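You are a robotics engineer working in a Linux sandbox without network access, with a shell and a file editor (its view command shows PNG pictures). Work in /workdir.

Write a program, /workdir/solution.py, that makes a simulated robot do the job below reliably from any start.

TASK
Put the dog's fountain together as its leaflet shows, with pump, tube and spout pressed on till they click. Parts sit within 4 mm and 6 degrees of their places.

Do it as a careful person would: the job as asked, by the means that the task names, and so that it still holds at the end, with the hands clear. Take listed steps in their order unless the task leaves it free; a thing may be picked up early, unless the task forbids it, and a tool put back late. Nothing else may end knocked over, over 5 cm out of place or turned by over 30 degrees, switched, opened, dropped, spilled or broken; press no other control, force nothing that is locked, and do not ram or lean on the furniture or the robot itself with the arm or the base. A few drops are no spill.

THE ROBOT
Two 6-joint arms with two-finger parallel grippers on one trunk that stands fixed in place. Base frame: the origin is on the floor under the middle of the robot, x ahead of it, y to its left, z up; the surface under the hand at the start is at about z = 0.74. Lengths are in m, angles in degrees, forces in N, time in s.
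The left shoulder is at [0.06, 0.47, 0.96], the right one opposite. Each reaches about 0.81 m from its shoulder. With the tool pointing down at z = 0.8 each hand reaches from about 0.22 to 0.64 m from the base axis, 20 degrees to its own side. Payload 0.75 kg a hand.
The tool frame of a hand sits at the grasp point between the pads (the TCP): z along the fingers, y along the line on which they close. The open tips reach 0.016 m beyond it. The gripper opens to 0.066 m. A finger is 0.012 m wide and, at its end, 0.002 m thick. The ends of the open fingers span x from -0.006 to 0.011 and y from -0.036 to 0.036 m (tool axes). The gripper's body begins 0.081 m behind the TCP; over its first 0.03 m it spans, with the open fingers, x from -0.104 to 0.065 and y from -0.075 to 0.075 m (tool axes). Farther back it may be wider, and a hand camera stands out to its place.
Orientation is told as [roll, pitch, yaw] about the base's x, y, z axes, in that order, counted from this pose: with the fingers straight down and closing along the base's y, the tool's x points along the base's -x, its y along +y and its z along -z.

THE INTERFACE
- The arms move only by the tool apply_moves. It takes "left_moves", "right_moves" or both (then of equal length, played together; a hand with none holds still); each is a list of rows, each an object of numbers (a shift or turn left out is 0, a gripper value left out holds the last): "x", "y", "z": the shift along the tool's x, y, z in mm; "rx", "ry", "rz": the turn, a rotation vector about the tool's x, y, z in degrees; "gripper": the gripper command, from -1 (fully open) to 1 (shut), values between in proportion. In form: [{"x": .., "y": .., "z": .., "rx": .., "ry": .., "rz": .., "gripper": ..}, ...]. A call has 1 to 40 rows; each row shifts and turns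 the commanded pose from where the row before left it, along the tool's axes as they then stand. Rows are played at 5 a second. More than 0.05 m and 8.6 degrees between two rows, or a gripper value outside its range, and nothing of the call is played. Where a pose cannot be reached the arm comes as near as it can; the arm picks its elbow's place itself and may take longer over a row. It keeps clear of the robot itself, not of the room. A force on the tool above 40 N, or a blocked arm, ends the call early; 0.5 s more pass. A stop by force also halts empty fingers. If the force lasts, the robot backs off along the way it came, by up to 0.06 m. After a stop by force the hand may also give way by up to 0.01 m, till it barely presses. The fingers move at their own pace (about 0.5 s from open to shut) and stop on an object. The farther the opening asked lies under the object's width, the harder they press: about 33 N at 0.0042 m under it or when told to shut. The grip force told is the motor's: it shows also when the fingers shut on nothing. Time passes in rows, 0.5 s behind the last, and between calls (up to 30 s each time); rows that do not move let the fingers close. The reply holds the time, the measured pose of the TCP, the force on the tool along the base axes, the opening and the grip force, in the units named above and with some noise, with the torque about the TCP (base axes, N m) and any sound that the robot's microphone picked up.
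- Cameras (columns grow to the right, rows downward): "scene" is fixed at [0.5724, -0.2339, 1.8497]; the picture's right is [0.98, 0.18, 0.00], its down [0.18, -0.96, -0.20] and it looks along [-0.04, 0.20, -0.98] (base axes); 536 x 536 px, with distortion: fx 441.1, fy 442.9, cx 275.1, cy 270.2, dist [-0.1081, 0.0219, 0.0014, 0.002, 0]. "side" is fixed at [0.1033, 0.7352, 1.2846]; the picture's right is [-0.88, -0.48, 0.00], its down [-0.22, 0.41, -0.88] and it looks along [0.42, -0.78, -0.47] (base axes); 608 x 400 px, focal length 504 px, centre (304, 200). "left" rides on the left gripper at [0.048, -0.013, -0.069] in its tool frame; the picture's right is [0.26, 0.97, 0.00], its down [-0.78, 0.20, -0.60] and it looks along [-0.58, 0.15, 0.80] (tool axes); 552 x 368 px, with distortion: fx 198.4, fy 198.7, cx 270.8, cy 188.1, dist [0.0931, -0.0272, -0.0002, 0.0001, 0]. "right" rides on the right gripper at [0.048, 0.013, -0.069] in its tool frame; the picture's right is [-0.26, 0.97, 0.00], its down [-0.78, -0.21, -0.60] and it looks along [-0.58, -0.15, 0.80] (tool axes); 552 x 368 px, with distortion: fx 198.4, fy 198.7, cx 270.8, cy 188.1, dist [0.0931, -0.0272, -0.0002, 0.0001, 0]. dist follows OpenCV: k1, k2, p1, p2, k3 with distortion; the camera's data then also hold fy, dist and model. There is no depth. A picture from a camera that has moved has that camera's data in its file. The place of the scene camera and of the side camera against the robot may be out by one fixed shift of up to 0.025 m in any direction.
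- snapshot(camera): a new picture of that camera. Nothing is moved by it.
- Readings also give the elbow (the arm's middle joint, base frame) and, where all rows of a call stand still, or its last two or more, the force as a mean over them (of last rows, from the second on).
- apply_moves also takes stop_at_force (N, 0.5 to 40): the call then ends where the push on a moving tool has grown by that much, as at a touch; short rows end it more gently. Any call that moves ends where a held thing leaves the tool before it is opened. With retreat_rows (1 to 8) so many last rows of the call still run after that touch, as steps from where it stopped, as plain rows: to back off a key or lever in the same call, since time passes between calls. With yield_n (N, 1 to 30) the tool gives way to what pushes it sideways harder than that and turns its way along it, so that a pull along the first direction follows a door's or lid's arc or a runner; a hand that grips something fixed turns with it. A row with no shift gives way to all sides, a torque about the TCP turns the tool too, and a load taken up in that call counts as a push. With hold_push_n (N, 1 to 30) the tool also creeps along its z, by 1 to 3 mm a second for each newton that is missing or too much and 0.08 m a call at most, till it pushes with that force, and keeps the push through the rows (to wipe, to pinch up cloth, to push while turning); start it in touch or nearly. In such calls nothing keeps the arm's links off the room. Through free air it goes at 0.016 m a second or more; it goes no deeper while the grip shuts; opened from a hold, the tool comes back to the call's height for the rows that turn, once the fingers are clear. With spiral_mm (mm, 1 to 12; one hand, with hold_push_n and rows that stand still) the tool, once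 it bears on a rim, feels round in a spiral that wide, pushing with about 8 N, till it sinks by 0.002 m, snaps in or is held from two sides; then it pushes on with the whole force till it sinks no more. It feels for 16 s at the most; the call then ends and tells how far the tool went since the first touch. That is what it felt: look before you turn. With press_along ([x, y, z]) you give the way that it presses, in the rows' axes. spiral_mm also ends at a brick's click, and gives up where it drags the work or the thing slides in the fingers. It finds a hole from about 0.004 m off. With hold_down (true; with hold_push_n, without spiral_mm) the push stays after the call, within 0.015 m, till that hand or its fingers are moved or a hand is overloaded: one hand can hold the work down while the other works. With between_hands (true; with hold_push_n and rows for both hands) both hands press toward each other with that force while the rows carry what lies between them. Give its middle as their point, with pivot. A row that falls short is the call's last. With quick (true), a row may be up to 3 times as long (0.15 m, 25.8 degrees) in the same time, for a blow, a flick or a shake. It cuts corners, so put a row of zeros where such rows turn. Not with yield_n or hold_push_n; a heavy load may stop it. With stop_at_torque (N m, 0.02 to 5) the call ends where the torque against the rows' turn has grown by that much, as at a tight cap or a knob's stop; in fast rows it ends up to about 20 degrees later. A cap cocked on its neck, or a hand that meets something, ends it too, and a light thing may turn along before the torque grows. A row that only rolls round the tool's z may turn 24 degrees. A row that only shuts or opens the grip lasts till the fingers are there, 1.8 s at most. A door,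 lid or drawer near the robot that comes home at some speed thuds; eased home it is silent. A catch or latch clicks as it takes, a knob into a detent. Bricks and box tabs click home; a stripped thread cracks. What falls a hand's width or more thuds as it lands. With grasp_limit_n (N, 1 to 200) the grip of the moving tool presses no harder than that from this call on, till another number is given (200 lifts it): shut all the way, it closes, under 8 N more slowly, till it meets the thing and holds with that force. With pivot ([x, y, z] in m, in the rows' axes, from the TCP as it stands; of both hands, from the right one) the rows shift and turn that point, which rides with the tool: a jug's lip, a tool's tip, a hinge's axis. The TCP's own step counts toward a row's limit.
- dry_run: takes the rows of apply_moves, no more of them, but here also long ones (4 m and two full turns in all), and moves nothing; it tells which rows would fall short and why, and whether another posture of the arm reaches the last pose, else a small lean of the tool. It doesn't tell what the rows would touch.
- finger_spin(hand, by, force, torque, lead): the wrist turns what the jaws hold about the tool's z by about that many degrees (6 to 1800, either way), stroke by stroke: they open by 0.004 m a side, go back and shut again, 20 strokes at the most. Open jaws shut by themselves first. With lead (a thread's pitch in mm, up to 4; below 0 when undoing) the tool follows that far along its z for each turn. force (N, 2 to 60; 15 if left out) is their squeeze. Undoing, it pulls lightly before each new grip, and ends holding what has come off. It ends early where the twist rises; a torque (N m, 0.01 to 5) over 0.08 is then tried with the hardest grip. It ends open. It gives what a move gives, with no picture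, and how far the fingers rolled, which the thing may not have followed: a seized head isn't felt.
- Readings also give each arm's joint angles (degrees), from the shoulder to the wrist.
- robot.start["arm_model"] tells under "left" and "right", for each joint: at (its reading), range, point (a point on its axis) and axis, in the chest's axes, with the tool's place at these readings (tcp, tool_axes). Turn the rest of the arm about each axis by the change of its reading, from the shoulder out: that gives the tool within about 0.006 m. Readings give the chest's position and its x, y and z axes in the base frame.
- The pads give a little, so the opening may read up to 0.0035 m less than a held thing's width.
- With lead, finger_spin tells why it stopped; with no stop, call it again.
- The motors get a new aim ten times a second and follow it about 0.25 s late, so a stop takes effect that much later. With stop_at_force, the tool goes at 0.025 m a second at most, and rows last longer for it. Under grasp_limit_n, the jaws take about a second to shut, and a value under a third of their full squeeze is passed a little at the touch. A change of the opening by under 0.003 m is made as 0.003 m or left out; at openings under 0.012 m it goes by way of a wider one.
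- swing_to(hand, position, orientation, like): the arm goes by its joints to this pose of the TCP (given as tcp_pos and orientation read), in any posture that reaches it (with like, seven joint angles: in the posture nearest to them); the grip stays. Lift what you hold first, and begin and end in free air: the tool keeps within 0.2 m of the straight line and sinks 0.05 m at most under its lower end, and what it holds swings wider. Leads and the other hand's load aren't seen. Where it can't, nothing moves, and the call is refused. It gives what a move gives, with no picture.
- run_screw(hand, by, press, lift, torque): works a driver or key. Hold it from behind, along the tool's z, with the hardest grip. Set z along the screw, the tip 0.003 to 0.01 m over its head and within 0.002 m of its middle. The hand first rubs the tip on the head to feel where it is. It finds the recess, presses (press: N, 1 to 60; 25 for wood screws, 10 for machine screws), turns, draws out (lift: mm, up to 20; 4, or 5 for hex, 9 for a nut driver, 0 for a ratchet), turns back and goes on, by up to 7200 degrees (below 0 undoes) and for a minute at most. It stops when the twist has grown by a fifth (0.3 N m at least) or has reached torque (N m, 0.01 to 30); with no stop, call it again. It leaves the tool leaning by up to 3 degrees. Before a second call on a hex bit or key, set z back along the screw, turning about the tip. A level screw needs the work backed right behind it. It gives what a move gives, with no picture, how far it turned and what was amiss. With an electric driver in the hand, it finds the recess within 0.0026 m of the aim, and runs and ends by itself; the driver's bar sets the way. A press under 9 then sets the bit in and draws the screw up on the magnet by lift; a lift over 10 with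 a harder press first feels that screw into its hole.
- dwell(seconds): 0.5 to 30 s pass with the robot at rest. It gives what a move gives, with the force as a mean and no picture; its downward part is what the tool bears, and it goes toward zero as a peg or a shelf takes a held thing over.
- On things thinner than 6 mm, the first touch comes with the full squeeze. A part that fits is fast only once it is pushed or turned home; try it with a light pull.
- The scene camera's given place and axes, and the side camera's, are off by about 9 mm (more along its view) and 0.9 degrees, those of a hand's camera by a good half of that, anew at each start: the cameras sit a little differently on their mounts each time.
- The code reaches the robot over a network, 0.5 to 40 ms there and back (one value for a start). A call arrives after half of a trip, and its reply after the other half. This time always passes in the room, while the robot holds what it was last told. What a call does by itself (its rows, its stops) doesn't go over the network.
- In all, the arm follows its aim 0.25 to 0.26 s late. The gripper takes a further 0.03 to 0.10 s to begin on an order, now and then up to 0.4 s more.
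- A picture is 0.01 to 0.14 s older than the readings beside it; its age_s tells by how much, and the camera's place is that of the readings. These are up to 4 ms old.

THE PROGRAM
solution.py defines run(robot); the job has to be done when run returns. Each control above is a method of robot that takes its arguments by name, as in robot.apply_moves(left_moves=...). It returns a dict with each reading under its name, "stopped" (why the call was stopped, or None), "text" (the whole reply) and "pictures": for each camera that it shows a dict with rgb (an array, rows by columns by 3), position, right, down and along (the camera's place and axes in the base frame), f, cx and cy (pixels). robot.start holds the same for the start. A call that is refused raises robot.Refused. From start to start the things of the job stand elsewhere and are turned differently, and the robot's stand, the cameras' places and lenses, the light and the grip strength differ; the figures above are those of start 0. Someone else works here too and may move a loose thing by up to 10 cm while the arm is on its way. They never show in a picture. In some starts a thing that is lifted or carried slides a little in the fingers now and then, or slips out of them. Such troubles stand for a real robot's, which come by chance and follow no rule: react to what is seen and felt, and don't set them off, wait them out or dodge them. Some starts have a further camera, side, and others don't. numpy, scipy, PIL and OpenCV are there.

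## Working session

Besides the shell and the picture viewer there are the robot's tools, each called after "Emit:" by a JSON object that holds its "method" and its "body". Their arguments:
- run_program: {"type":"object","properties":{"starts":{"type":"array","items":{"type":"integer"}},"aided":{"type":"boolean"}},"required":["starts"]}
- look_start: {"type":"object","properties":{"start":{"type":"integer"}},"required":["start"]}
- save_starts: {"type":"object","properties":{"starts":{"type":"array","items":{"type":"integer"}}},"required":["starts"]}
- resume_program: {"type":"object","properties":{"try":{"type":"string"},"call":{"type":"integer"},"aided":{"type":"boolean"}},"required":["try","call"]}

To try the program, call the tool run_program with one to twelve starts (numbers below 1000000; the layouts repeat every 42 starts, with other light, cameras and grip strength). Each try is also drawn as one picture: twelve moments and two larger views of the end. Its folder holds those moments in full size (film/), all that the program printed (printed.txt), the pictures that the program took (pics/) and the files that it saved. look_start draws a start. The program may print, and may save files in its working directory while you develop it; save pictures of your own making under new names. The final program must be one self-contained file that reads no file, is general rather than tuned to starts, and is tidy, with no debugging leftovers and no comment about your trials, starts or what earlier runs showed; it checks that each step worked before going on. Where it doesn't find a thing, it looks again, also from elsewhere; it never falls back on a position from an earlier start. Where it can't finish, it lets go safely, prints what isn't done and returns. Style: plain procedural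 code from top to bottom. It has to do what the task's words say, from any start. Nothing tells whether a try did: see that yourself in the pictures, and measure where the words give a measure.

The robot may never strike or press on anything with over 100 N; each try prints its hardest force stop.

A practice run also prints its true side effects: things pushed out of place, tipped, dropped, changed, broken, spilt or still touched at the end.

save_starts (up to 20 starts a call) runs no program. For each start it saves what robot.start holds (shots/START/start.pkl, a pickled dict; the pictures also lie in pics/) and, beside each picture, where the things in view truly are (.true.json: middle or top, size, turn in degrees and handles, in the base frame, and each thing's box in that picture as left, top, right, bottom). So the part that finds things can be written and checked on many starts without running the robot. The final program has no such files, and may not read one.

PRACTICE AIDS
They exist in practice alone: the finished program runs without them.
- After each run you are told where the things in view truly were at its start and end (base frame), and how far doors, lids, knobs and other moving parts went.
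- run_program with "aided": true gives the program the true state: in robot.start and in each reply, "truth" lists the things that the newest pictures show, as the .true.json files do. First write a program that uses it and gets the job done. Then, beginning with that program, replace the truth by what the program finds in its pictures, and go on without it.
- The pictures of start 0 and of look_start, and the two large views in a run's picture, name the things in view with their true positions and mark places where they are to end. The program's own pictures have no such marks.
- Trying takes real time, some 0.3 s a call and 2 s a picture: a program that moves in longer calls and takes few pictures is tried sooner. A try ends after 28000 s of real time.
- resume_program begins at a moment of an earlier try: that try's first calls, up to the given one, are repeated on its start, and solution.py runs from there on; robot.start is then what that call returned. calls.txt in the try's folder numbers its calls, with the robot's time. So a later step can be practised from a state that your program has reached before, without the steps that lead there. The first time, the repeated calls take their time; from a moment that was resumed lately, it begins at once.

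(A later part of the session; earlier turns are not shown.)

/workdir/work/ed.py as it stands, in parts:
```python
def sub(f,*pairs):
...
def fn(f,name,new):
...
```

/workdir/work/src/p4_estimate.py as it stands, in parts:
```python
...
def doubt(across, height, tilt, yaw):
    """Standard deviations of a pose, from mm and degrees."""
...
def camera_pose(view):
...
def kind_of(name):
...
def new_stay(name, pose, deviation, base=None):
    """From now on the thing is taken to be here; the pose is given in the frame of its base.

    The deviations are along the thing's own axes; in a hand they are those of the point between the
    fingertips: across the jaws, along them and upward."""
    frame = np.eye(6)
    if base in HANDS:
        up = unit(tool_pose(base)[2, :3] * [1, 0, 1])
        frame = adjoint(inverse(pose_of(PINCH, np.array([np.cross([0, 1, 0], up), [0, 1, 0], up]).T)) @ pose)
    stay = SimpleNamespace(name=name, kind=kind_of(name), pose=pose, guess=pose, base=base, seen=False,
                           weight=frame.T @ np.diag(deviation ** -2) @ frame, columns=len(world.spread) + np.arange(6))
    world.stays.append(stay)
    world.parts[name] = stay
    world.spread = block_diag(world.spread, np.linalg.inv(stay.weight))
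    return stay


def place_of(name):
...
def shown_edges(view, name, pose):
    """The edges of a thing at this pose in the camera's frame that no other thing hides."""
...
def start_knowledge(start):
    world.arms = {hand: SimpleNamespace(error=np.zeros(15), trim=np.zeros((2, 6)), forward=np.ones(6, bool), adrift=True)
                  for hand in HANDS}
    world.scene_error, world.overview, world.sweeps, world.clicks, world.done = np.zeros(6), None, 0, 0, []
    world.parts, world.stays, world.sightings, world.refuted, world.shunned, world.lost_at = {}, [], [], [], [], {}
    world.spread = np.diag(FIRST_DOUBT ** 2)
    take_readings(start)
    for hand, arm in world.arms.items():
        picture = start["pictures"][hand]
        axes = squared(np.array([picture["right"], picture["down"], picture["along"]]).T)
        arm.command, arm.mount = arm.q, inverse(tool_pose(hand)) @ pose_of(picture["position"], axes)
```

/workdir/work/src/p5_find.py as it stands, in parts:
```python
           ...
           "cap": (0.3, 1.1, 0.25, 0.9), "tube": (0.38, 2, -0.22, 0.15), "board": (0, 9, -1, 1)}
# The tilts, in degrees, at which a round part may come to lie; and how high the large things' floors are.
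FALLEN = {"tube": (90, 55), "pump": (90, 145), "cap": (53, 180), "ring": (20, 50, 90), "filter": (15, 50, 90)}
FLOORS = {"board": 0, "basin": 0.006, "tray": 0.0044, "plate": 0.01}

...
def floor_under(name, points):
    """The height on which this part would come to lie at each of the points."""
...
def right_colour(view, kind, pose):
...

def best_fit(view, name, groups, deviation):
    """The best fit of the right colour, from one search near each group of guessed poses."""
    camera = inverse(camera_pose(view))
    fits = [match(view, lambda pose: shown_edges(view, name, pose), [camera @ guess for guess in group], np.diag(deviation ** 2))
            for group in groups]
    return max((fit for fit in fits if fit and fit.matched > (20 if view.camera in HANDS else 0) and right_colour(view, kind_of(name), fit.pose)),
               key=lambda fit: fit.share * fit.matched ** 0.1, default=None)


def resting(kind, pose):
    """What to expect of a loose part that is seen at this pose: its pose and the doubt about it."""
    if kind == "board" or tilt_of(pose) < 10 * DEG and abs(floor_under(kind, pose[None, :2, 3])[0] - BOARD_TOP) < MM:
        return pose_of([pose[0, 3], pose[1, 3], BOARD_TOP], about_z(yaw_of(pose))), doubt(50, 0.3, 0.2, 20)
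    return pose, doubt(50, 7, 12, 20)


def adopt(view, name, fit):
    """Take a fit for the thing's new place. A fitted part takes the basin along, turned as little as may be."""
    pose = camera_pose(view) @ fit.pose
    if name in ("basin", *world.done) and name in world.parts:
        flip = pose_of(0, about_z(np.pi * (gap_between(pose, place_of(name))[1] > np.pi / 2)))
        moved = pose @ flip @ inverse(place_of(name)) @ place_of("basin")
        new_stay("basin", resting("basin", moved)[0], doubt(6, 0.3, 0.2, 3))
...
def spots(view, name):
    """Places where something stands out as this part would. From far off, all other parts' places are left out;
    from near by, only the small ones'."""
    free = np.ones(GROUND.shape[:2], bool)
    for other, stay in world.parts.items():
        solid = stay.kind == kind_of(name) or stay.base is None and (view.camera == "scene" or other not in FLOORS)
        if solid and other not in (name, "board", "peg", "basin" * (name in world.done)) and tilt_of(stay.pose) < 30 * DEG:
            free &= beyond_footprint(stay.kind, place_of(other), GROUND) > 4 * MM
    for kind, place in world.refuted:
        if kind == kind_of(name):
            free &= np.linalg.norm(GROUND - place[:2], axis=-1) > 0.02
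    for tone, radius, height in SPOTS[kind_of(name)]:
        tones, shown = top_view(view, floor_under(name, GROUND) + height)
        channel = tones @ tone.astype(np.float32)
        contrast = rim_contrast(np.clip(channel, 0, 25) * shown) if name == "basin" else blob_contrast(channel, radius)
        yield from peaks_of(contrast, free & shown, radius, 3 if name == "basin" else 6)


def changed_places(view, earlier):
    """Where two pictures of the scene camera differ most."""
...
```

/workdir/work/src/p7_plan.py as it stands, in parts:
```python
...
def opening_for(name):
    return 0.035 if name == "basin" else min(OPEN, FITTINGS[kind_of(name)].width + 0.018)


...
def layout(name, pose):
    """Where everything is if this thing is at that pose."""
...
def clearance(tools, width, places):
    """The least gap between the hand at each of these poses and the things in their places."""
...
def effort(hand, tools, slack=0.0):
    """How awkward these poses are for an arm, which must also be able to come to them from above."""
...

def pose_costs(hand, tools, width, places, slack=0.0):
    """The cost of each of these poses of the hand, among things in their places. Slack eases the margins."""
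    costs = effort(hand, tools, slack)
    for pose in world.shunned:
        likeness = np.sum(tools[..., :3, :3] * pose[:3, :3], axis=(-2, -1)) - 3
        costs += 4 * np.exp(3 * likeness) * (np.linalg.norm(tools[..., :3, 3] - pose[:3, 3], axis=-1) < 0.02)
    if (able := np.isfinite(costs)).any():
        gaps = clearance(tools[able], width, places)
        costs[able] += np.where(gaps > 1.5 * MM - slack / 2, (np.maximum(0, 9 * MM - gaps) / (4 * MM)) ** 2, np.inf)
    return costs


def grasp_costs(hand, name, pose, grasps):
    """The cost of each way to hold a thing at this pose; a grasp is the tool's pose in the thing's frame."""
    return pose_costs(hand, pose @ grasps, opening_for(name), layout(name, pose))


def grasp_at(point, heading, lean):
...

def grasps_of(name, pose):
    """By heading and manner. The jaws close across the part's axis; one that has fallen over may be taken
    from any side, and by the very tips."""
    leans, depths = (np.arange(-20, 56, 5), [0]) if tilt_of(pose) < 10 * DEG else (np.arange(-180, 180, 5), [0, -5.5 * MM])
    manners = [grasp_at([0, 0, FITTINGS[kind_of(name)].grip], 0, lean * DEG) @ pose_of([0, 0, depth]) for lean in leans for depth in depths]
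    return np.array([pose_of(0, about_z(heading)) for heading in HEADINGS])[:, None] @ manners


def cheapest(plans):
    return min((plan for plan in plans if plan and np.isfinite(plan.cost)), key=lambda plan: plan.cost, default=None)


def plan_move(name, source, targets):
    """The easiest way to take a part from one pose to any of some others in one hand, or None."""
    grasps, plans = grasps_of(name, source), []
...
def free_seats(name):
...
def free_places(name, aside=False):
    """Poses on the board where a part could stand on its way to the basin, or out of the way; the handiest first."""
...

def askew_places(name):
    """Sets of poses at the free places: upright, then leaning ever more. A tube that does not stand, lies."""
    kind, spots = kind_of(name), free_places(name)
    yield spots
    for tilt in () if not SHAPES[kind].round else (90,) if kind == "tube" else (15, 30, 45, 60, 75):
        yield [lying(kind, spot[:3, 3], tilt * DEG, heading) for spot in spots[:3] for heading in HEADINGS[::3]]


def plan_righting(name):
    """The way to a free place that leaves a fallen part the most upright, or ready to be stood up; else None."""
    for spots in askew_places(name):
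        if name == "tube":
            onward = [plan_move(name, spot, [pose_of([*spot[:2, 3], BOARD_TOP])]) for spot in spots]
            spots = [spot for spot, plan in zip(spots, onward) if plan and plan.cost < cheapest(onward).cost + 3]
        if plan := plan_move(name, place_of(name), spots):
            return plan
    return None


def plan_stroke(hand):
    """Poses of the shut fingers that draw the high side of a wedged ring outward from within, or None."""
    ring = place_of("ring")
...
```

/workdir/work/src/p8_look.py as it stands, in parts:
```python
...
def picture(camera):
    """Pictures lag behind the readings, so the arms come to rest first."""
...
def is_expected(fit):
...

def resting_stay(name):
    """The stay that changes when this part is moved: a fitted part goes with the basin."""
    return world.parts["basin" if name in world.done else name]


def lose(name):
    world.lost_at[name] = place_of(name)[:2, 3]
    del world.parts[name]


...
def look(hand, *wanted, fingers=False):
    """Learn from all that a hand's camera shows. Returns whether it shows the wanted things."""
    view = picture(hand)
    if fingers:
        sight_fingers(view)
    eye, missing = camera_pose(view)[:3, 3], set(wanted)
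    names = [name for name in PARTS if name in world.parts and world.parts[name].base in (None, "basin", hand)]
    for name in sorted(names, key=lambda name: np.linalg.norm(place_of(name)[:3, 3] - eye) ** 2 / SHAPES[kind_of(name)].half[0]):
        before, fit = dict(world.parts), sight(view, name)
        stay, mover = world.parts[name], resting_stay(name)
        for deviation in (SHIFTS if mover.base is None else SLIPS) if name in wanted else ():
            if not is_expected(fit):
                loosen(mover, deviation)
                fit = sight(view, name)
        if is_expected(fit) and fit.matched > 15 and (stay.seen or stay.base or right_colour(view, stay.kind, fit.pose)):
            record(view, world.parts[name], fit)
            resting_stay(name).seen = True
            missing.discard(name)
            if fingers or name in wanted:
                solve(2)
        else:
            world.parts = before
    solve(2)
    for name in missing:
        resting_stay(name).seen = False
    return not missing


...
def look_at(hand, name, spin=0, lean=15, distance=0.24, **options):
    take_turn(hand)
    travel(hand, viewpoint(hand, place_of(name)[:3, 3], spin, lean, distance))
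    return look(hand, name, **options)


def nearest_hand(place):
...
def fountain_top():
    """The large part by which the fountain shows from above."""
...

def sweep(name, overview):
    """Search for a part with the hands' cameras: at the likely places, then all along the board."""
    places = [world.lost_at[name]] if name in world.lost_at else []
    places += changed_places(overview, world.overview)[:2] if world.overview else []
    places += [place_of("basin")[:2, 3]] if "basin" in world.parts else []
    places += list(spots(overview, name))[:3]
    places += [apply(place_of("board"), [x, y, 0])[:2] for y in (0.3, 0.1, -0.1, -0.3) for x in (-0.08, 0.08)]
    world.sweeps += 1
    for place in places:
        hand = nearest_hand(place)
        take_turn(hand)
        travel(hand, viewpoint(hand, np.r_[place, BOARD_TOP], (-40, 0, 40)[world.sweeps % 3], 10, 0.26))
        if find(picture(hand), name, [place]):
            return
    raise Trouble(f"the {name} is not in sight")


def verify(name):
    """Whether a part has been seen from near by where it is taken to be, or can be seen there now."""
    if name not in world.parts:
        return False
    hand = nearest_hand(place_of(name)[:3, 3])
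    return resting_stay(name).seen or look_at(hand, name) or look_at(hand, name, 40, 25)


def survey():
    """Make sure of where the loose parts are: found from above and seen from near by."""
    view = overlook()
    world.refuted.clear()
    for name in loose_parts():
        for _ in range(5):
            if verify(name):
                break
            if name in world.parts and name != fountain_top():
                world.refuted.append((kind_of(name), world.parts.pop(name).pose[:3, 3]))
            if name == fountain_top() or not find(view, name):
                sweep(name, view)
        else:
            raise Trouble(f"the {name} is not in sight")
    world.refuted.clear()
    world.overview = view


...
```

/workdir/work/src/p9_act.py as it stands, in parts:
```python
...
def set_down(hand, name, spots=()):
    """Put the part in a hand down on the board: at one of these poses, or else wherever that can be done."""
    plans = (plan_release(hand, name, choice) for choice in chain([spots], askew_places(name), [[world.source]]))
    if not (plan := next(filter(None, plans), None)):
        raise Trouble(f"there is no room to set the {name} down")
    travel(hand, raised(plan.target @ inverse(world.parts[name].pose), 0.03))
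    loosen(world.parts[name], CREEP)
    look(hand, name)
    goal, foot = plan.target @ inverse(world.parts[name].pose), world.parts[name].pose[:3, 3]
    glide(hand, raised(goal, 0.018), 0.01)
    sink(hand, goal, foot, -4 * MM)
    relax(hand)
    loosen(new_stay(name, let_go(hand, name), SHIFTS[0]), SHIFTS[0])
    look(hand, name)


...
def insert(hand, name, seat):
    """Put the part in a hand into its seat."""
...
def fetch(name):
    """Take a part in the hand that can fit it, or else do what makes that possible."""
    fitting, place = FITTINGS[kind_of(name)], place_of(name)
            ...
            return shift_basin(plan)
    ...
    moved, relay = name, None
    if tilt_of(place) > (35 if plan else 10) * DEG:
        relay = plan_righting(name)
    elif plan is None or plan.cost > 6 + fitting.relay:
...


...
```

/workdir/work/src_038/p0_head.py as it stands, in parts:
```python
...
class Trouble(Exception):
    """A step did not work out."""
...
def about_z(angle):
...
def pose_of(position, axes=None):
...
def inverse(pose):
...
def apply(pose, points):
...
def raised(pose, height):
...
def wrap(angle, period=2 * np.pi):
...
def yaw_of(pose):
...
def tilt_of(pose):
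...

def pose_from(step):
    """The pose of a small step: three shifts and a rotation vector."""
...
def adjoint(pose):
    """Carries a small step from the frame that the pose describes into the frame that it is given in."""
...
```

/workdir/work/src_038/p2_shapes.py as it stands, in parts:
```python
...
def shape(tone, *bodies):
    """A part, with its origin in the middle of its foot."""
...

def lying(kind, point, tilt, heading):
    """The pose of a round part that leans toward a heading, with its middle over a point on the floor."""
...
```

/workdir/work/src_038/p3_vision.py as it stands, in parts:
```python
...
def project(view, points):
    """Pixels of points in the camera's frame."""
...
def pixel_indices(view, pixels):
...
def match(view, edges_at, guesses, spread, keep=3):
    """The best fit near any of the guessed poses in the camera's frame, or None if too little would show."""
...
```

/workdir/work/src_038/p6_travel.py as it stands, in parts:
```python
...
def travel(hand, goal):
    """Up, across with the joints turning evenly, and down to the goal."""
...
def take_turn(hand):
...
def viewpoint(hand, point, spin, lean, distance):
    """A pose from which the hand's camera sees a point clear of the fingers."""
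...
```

```bash
cd /workdir/work; cat > e.py <<'E'
from ed import *
sub('p2','''def lying(kind, point, tilt, heading):''','''def middle_of(kind, pose):
    return apply(pose, [0, 0, SHAPES[kind].height / 2])


def lying(kind, point, tilt, heading):''')
sub('p0','''def pose_from(step):''','''def is_askew(pose):
    return tilt_of(pose) > 10 * DEG


def pose_from(step):''')
sub('p4','''    The deviations are along the thing's own axes; in a hand they are those of the point between the
    fingertips: across the jaws, along them and upward."""
    frame = np.eye(6)
''','''    The deviations are along the thing's own axes, or level ones if it has fallen over. In a hand they are
    those of the point between the fingertips: across the jaws, along them and upward."""
    frame = np.eye(6)
    if base is None and is_askew(pose):
        frame = adjoint(inverse(pose_of(middle_of(kind_of(name), pose))) @ pose)
''','world.lost_at = {}, [], [], [], [], {}','world.losses = {}, [], [], [], [], []')
sub('p5','''# The tilts, in degrees, at which a round part may come to lie; and how high the large things' floors are.
FALLEN = {"tube": (90, 55), "pump": (90, 145), "cap": (53, 180), "ring": (20, 50, 90), "filter": (15, 50, 90)}
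''','''# The tilts, in degrees, at which a round part may come to lie on a floor, or against something.
FALLEN = {"tube": (90,), "pump": (90, 145), "cap": (53, 90, 180), "ring": (90,), "filter": (90,)}
PROPPED = {"tube": (55,), "pump": (), "cap": (), "ring": (20, 50), "filter": (15, 50)}
''','''    for kind, place in world.refuted:
        if kind == kind_of(name):
            free &= np.linalg.norm(GROUND - place[:2], axis=-1) > 0.02
''','')
fn('p5','best_fit','''
def merit(fit):
    return fit.share * fit.matched ** 0.2 if fit else 0


def is_refuted(kind, pose):
    return any(kind == other and np.linalg.norm(middle_of(kind, pose) - middle_of(kind, wrong)) < 0.015
               and abs(pose[:3, 2] @ wrong[:3, 2]) > 0.9 and pose[2, 2] * wrong[2, 2] > -0.5 for other, wrong in world.refuted)


def best_fit(view, name, groups, deviation):
    """The best fit of the right colour, from one search near each group of guessed poses."""
    camera, kind = camera_pose(view), kind_of(name)
    fits = [match(view, lambda pose: shown_edges(view, name, pose), inverse(camera) @ np.array(group), np.diag(deviation ** 2))
            for group in groups]
    return max((fit for fit in fits if fit and fit.matched > (20 if view.camera in HANDS else 0)
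                and right_colour(view, kind, fit.pose) and not is_refuted(kind, camera @ fit.pose)), key=merit, default=None)
''')
fn('p5','resting','''
def resting(kind, pose):
    """What to expect of a loose part that is seen at this pose: its pose and the doubt about it."""
    middle = middle_of(kind, pose)
    floor = floor_under(kind, middle[None, :2])[0] if kind != "board" else BOARD_TOP
    if kind == "board" or not is_askew(pose) and abs(floor - BOARD_TOP) < MM:
        return pose_of([pose[0, 3], pose[1, 3], BOARD_TOP], about_z(yaw_of(pose))), doubt(50, 0.3, 0.2, 20)
    for tilt in FALLEN.get(kind, ()):
        rest = lying(kind, np.r_[middle[:2], floor], tilt * DEG, np.arctan2(pose[1, 2], pose[0, 2]))
        if abs(tilt_of(pose) - tilt * DEG) < 12 * DEG and abs(middle_of(kind, rest)[2] - middle[2]) < 0.01:
            return rest @ pose_of(0, about_z(yaw_of(inverse(rest) @ pose))), doubt(50, 1.5, 2.5, 20)
    return pose, doubt(50, 7, 12, 20)
''')
fn('p5','find','''
def cover_large_edges(view):
    """Leave out the edges of the large things: two of them side by side look like the tube."""
    covered = view.covered.astype(np.uint8)
    for name in FLOORS.keys() & world.parts.keys():
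        pose = inverse(camera_pose(view)) @ place_of(name)
        covered[pixel_indices(view, project(view, apply(pose, shown_edges(view, name, pose)[:, 0])))] = 1
    view.covered = cv2.dilate(covered, np.ones((7, 7), np.uint8)) > 0
    view.slopes.clear()


def find(view, name, hints=()):
    """Search the whole picture for a part: upright, and from near by also in its seat or fallen over."""
    kind, near = kind_of(name), view.camera in HANDS
    form, places = SHAPES[kind], np.array([*hints, *spots(view, name)]).reshape(-1, 2)
    points = np.c_[places, floor_under(name, places)]
    yaws = [0] if form.round else np.arange(0, 180, 12) * DEG
    groups = [[pose_of(point, about_z(yaw)) for yaw in yaws] for point in points]
    if near and name in ORDER and name not in world.done and FITTINGS[kind].mate in ("basin", *world.done):
        groups += [[place_of("basin") @ seat] for seat in free_seats(name)]
    fit = best_fit(view, name, groups, doubt(8 if kind == "basin" else 6, 3, 0.5, 0.01 if form.round else 4))
    if near and not (fit and fit.share > 0.75):
        if kind == "tube":
            cover_large_edges(view)
        if form.round:
            groups = [[lying(kind, point, tilt * DEG, heading) for heading in HEADINGS[::2]]
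                      for point in points for tilt in FALLEN[kind] + PROPPED[kind]]
        askew = best_fit(view, name, groups, doubt(6, 18 if kind == "tube" else 8, 6, 0.01 if form.round else 4))
        if merit(askew) > 1.08 * merit(fit) and askew.share > 0.6:
            fit = askew
    if fit and fit.share > (0.55 if near else 0.45):
        adopt(view, name, fit)
        return fit
''')
sub('p8','''        if is_expected(fit) and fit.matched > 15 and (stay.seen or stay.base or right_colour(view, stay.kind, fit.pose)):
''','''        if is_expected(fit) and fit.matched > 15 and (stay.seen or stay.base or is_convincing(view, stay, fit)):
''','''def resting_stay(name):''','''def is_convincing(view, stay, fit):
    """Whether a fit is good enough for a first sight from near by."""
    return fit.share > (0.63 if is_askew(stay.pose) else 0.55) and right_colour(view, stay.kind, fit.pose)


def resting_stay(name):''',
'''    world.lost_at[name] = place_of(name)[:2, 3]
    del world.parts[name]
''','''    """Forget where a part is, but not where it was."""
    world.losses.insert(0, (name, middle_of(kind_of(name), place_of(name))[:2]))
    del world.parts[name]
''','viewpoint(hand, place_of(name)[:3, 3], spin, lean, distance)','viewpoint(hand, middle_of(kind_of(name), place_of(name)), spin, lean, distance)')
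fn('p8','sweep','''
def sweep(name, overview):
    """Search for a part with the hands' cameras: at the likely places, then all along the board."""
    places = [place for lost, place in world.losses if lost == name][:2]
    places += changed_places(overview, world.overview)[:2] if world.overview else []
    places += [place_of("basin")[:2, 3]] if "basin" in world.parts else []
    places += list(spots(overview, name))[:3]
    places += [apply(place_of("board"), [x, y, 0])[:2] for y in (0.3, 0.1, -0.1, -0.3) for x in (-0.08, 0.08)]
    world.sweeps += 1
    for place in places:
        hand = nearest_hand(place)
        take_turn(hand)
        travel(hand, viewpoint(hand, np.r_[place, BOARD_TOP], (-40, 0, 40)[world.sweeps % 3], 5, 0.26))
        if find(picture(hand), name, [place]):
            return
    raise Trouble(f"the {name} is not in sight")
''')
fn('p8','verify','''
def verify(name):
    """Whether a part has been seen from near by where it is taken to be, or can be seen there now."""
    if name not in world.parts:
        return False
    hand = nearest_hand(place_of(name)[:3, 3])
    angles = ((70, -5), (-60, 0), (0, -10)) if is_askew(place_of(name)) else ((0, 15), (40, 25))
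    return resting_stay(name).seen or any(look_at(hand, name, spin, lean) for spin, lean in angles)
''')
sub('p8','''                world.refuted.append((kind_of(name), world.parts.pop(name).pose[:3, 3]))
            if name == fountain_top() or not find(view, name):
                sweep(name, view)
''','''                world.refuted.append((kind_of(name), place_of(name)))
                lose(name)
            sweep(name, view)
''')
sub('p7','''    return 0.035 if name == "basin" else min(OPEN, FITTINGS[kind_of(name)].width + 0.018)
''','''    """How wide the jaws open round a thing; less if it lies, as it may then be close to something."""
    if name == "basin":
        return 0.035
    return min(OPEN, FITTINGS[kind_of(name)].width + (0.01 if tilt_of(place_of(name)) > 45 * DEG else 0.018))
''')
fn('p7','pose_costs','''
def pose_costs(hand, tools, width, places, slack=0.0, lifts=(0,)):
    """The cost of each of these poses of the hand, among things in their places. Slack eases the margins;
    the hand must also be clear when it is lifted by so much."""
    costs, gaps = effort(hand, tools, slack), np.full(tools.shape[:-2], RIM)
    for pose in world.shunned:
        likeness = np.sum(tools[..., :3, :3] * pose[:3, :3], axis=(-2, -1)) - 3
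        costs += 4 * np.exp(3 * likeness) * (np.linalg.norm(tools[..., :3, 3] - pose[:3, 3], axis=-1) < 0.02)
    for lift in lifts:
        if (able := np.isfinite(costs)).any():
            gaps[able] = np.minimum(gaps[able], clearance(raised(tools[able], lift), width, places))
            costs[gaps < 1.5 * MM - slack / 2] = np.inf
    return costs + (np.maximum(0, 9 * MM - gaps) / (4 * MM)) ** 2
''')
sub('p7','''opening_for(name), layout(name, pose))''','''opening_for(name), layout(name, pose), lifts=(0, 0.01, 0.025) if is_askew(pose) else (0,))''')
fn('p7','grasps_of','''
def grasps_of(name, pose):
    """By heading and manner. The jaws close across the part's axis; one that has fallen over may be taken
    from any side, at other heights and by the very tips. The camera must not look straight down the tube."""
    kind = kind_of(name)
    leans, heights, depths = np.arange(-20, 56, 5), [FITTINGS[kind].grip], [0]
    if is_askew(pose):
        leans, depths = np.arange(-180, 180, 5), [0, -5.5 * MM]
        heights += {"tube": [0.022, 0.058], "cap": [0.015], "filter": [0.007]}.get(kind, [])
    if kind == "tube":
        leans = leans[np.abs(wrap(leans + 30, 180)) >= 20]
    manners = [grasp_at([0, 0, height], 0, lean * DEG) @ pose_of([0, 0, depth]) for lean in leans for height in heights for depth in depths]
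    return np.array([pose_of(0, about_z(heading)) for heading in HEADINGS])[:, None] @ manners
''')
fn('p7','askew_places','''
def askew_places(name):
    """Sets of poses at the free places: upright, then leaning ever more. A tube that does not stand, lies."""
    kind, spots = kind_of(name), free_places(name)
    yield spots
    for tilt in () if not SHAPES[kind].round else (90,) if kind == "tube" else (15, 30, 45, 60, 75, 90, 100, 145, 180):
        yield [lying(kind, spot[:3, 3], tilt * DEG, heading) for spot in spots[:3] for heading in HEADINGS[::3]]
''')
fn('p7','plan_righting','''
def plan_righting(name):
    """The way to a free place that leaves a fallen part the most upright, or else best placed for that."""
    kind, source = kind_of(name), place_of(name)
    for spots in askew_places(name):
        if spots and tilt_of(spots[0]) > max(tilt_of(source) - 20 * DEG, 80 * DEG):
            onward = [plan_move(name, spot, [lying(kind, np.r_[spot[:2, 3], BOARD_TOP], tilt_of(spot) - (90 if kind == "tube" else 60) * DEG, 0)])
                      for spot in spots]
            spots = [spot for spot, plan in zip(spots, onward) if plan and plan.cost < cheapest(onward).cost + 3]
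        if plan := plan_move(name, source, spots):
            return plan
    return None
''')
sub('p9','''    if tilt_of(place) > (35 if plan else 10) * DEG:''','''    if tilt_of(place) > (35 if plan and name != "tube" else 10) * DEG:''')
E
python3 e.py; grep -n "10 \* DEG" src/*.py; export OMP_NUM_THREADS=1 OPENBLAS_NUM_THREADS=1; (python3 tfall.py tube "[(0,90),(8,90),(28,90),(2,90)]" > o1.txt 2>&1 &  python3 tfall.py pump "[(17,90),(25,145),(4,90),(9,145)]" > o2.txt 2>&1; wait); cat o1.txt o2.txt | cut -c1-200
```

```text
src/p0_head.py:92:    return tilt_of(pose) > 10 * DEG
0 t90 [50, -16] IN tu:FAIL 28s
0 t90 [42, -16] IN REL:tur80[36, -9]t90 REL:tul55[35, -22]t0 tu:r5/0 32s
0 t90 [43, -16] IN tu:FAIL 28s
8 t90 [46, -7]  REL:tur95[35, -1]t90 REL:tul-55[33, 9]t0 tu:l15/1 30s
8 t90 [42, -12]  REL:tur45[33, 12]t0 tu:l15/1 3s
8 t90 [52, 14] IN tu:FAIL 27s
28 t90 [41, -11] IN REL:tur90[33, -2]t90 REL:tul-55[35, 1]t0 tu:r10/0 37s
28 t90 [46, -8] IN REL:tur-95[35, 0]t90 REL:tur-55[35, -31]t0 tu:r10/0 34s
28 t90 [42, -10] IN REL:tur85[37, -28]t90 REL:tur55[43, -36]t0 tu:r10/0 34s
2 t90 [41, -22]  REL:tur90[41, -17]t90 REL:tur55[41, -14]t0 tu:r10/0 35s
2 t90 [50, -21]  REL:tur-55[39, -30]t0 tu:r10/0 3s
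2 t90 [54, -27] IN tu:FAIL 24s
17 t90 [53, -1] IN pu:FAIL 118s
17 t90 [41, -6]  >r[54, -16]r30 REL:pur85[37, -10]t30 pu:r15/1 5s
17 t90 [41, 0]  >r[54, -13]r0 REL:pur55[31, -6]t0 pu:r5/0 3s
25 t145 [45, 8]  >r[54, -14]r0 REL:pul-95[32, 6]t45 REL:pul25[33, -1]t0 pu:r10/0 9s
25 t145 [51, 3]  >r[54, -14]r0 REL:pul-110[32, 6]t60 REL:pul30[33, -1]t0 pu:r10/0 7s
25 t145 [56, 2]  >r[54, -14]r0 REL:pul-95[32, 6]t45 REL:pul25[33, -1]t0 pu:r10/0 9s
4 t90 [51, 14]  >r[51, -7]r45 REL:pul55[38, 6]t0 pu:r15/1 4s
4 t90 [50, 13]  >r[48, -5]r15 REL:pul-45[39, 23]t0 REL:pul5[36, 6]t0 pu:r15/1 7s
4 t90 [55, -4] IN REL:pur-120[38, -25]t75 >r[48, -5]r15 REL:pur-40[41, -41]t0 pu:r10/0 7s
9 t145 [45, 4]  >r[53, -11]r30 REL:pul100[45, 4]t45 REL:pur-30[38, -4]t0 pu:r10/1 10s
9 t145 [43, 4]  >r[53, -11]r30 REL:pul145[45, 4]t90 REL:pul65[44, 3]t15 pu:r10/2 13s
9 t145 [39, 0]  >r[52, -10]r15 REL:pur145[35, -34]t90 REL:pur-45[35, -46]t0 pu:r10/0 14s
```

```bash
cd /workdir/work && ls && wc -l src/*.py && cat hook.py && cat drops.txt && ls ../runs | tail -20
```

```text
__pycache__
a.png
b.png
basin.pkl
brief.py
cal_007_start10.pkl
cal_007_start11.pkl
calfit.py
d23.py
dbg.py
dev.py
drops.txt
e.py
ed.py
exp.py
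fit.py
full_exp.py
geo.py
held.py
hook.py
hook_drop.py
hook_ring.py
hook_ring2.py
lib.py
list.txt
m0.png
m12.png
m18.png
m24.png
m6.png
mont.py
o1.txt
o2.txt
plate.pkl
plot.py
poses1.pkl
relerr.py
rep.py
sheet.py
show.py
src
src_030
src_032
src_038
stats.py
t.py
tboot.py
tfall.py
tfind.py
tlost.py
tnoise.py
tnudge.py
tplan.py
tpress.py
tray.pkl
twedge.py
  127 src/p0_head.py
  258 src/p1_arm.py
  173 src/p2_shapes.py
  147 src/p3_vision.py
  174 src/p4_estimate.py
  183 src/p5_find.py
   62 src/p6_travel.py
  289 src/p7_plan.py
  186 src/p8_look.py
  328 src/p9_act.py
 1927 total
# practice only: lets go of chosen parts on the way to the basin
_k=int(os.getcwd().split('start')[-1]); _rng=np.random.default_rng(_k+int(os.getcwd().split('/')[-1][:3])*1000)
_drops=set(eval(open('/workdir/work/drops.txt').read())(_k))
_ins=G['insert']
def ins(h,n,seat):
    if n in _drops:
        _drops.discard(n); u=_rng.uniform(-.1,1.15)
        goal=raised(aim(n,seat),max(FITTINGS[kind_of(n)].entries[0]+.025,.06)); now=tool_pose(h)
        if u>1: G['travel'](h,goal)
        elif u>0:
            mid=between(now,goal,u); G['travel'](h,within_reach(h,raised(mid,now[2,3]-mid[2,3])))
        if _rng.random()<.5 and n!='ring':
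            G['glide'](h,tool_pose(h)@pose_of(0,about_y(-_rng.uniform(4,12)*DEG)))
        G['set_jaws'](h,OPEN); take_readings(W.robot.dwell(seconds=1.5)); G['set_jaws'](h,0,grasp_limit_n=200)
        out('>> DROP',n,f'u={u:.2f}',mm(place_of(n)[:3,3]),[(mm(t['centre']).tolist(),t['tilt']) for t in S.truth if true_pose(t)[0]==kind_of(n)])
        raise Trouble('dropped')
    return _ins(h,n,seat)
G['insert']=ins
lambda k:[('tube','cap'),('pump','first filter'),('tube','second filter'),('ring','cap')][k%4]
037_start15
037_start22
037_start6
037_start7
038_start17
038_start18
038_start20
038_start21
038_start23
038_start24
038_start25
038_start26
039_start0
039_start17
039_start2
039_start25
039_start27
039_start28
039_start29
039_start8
```

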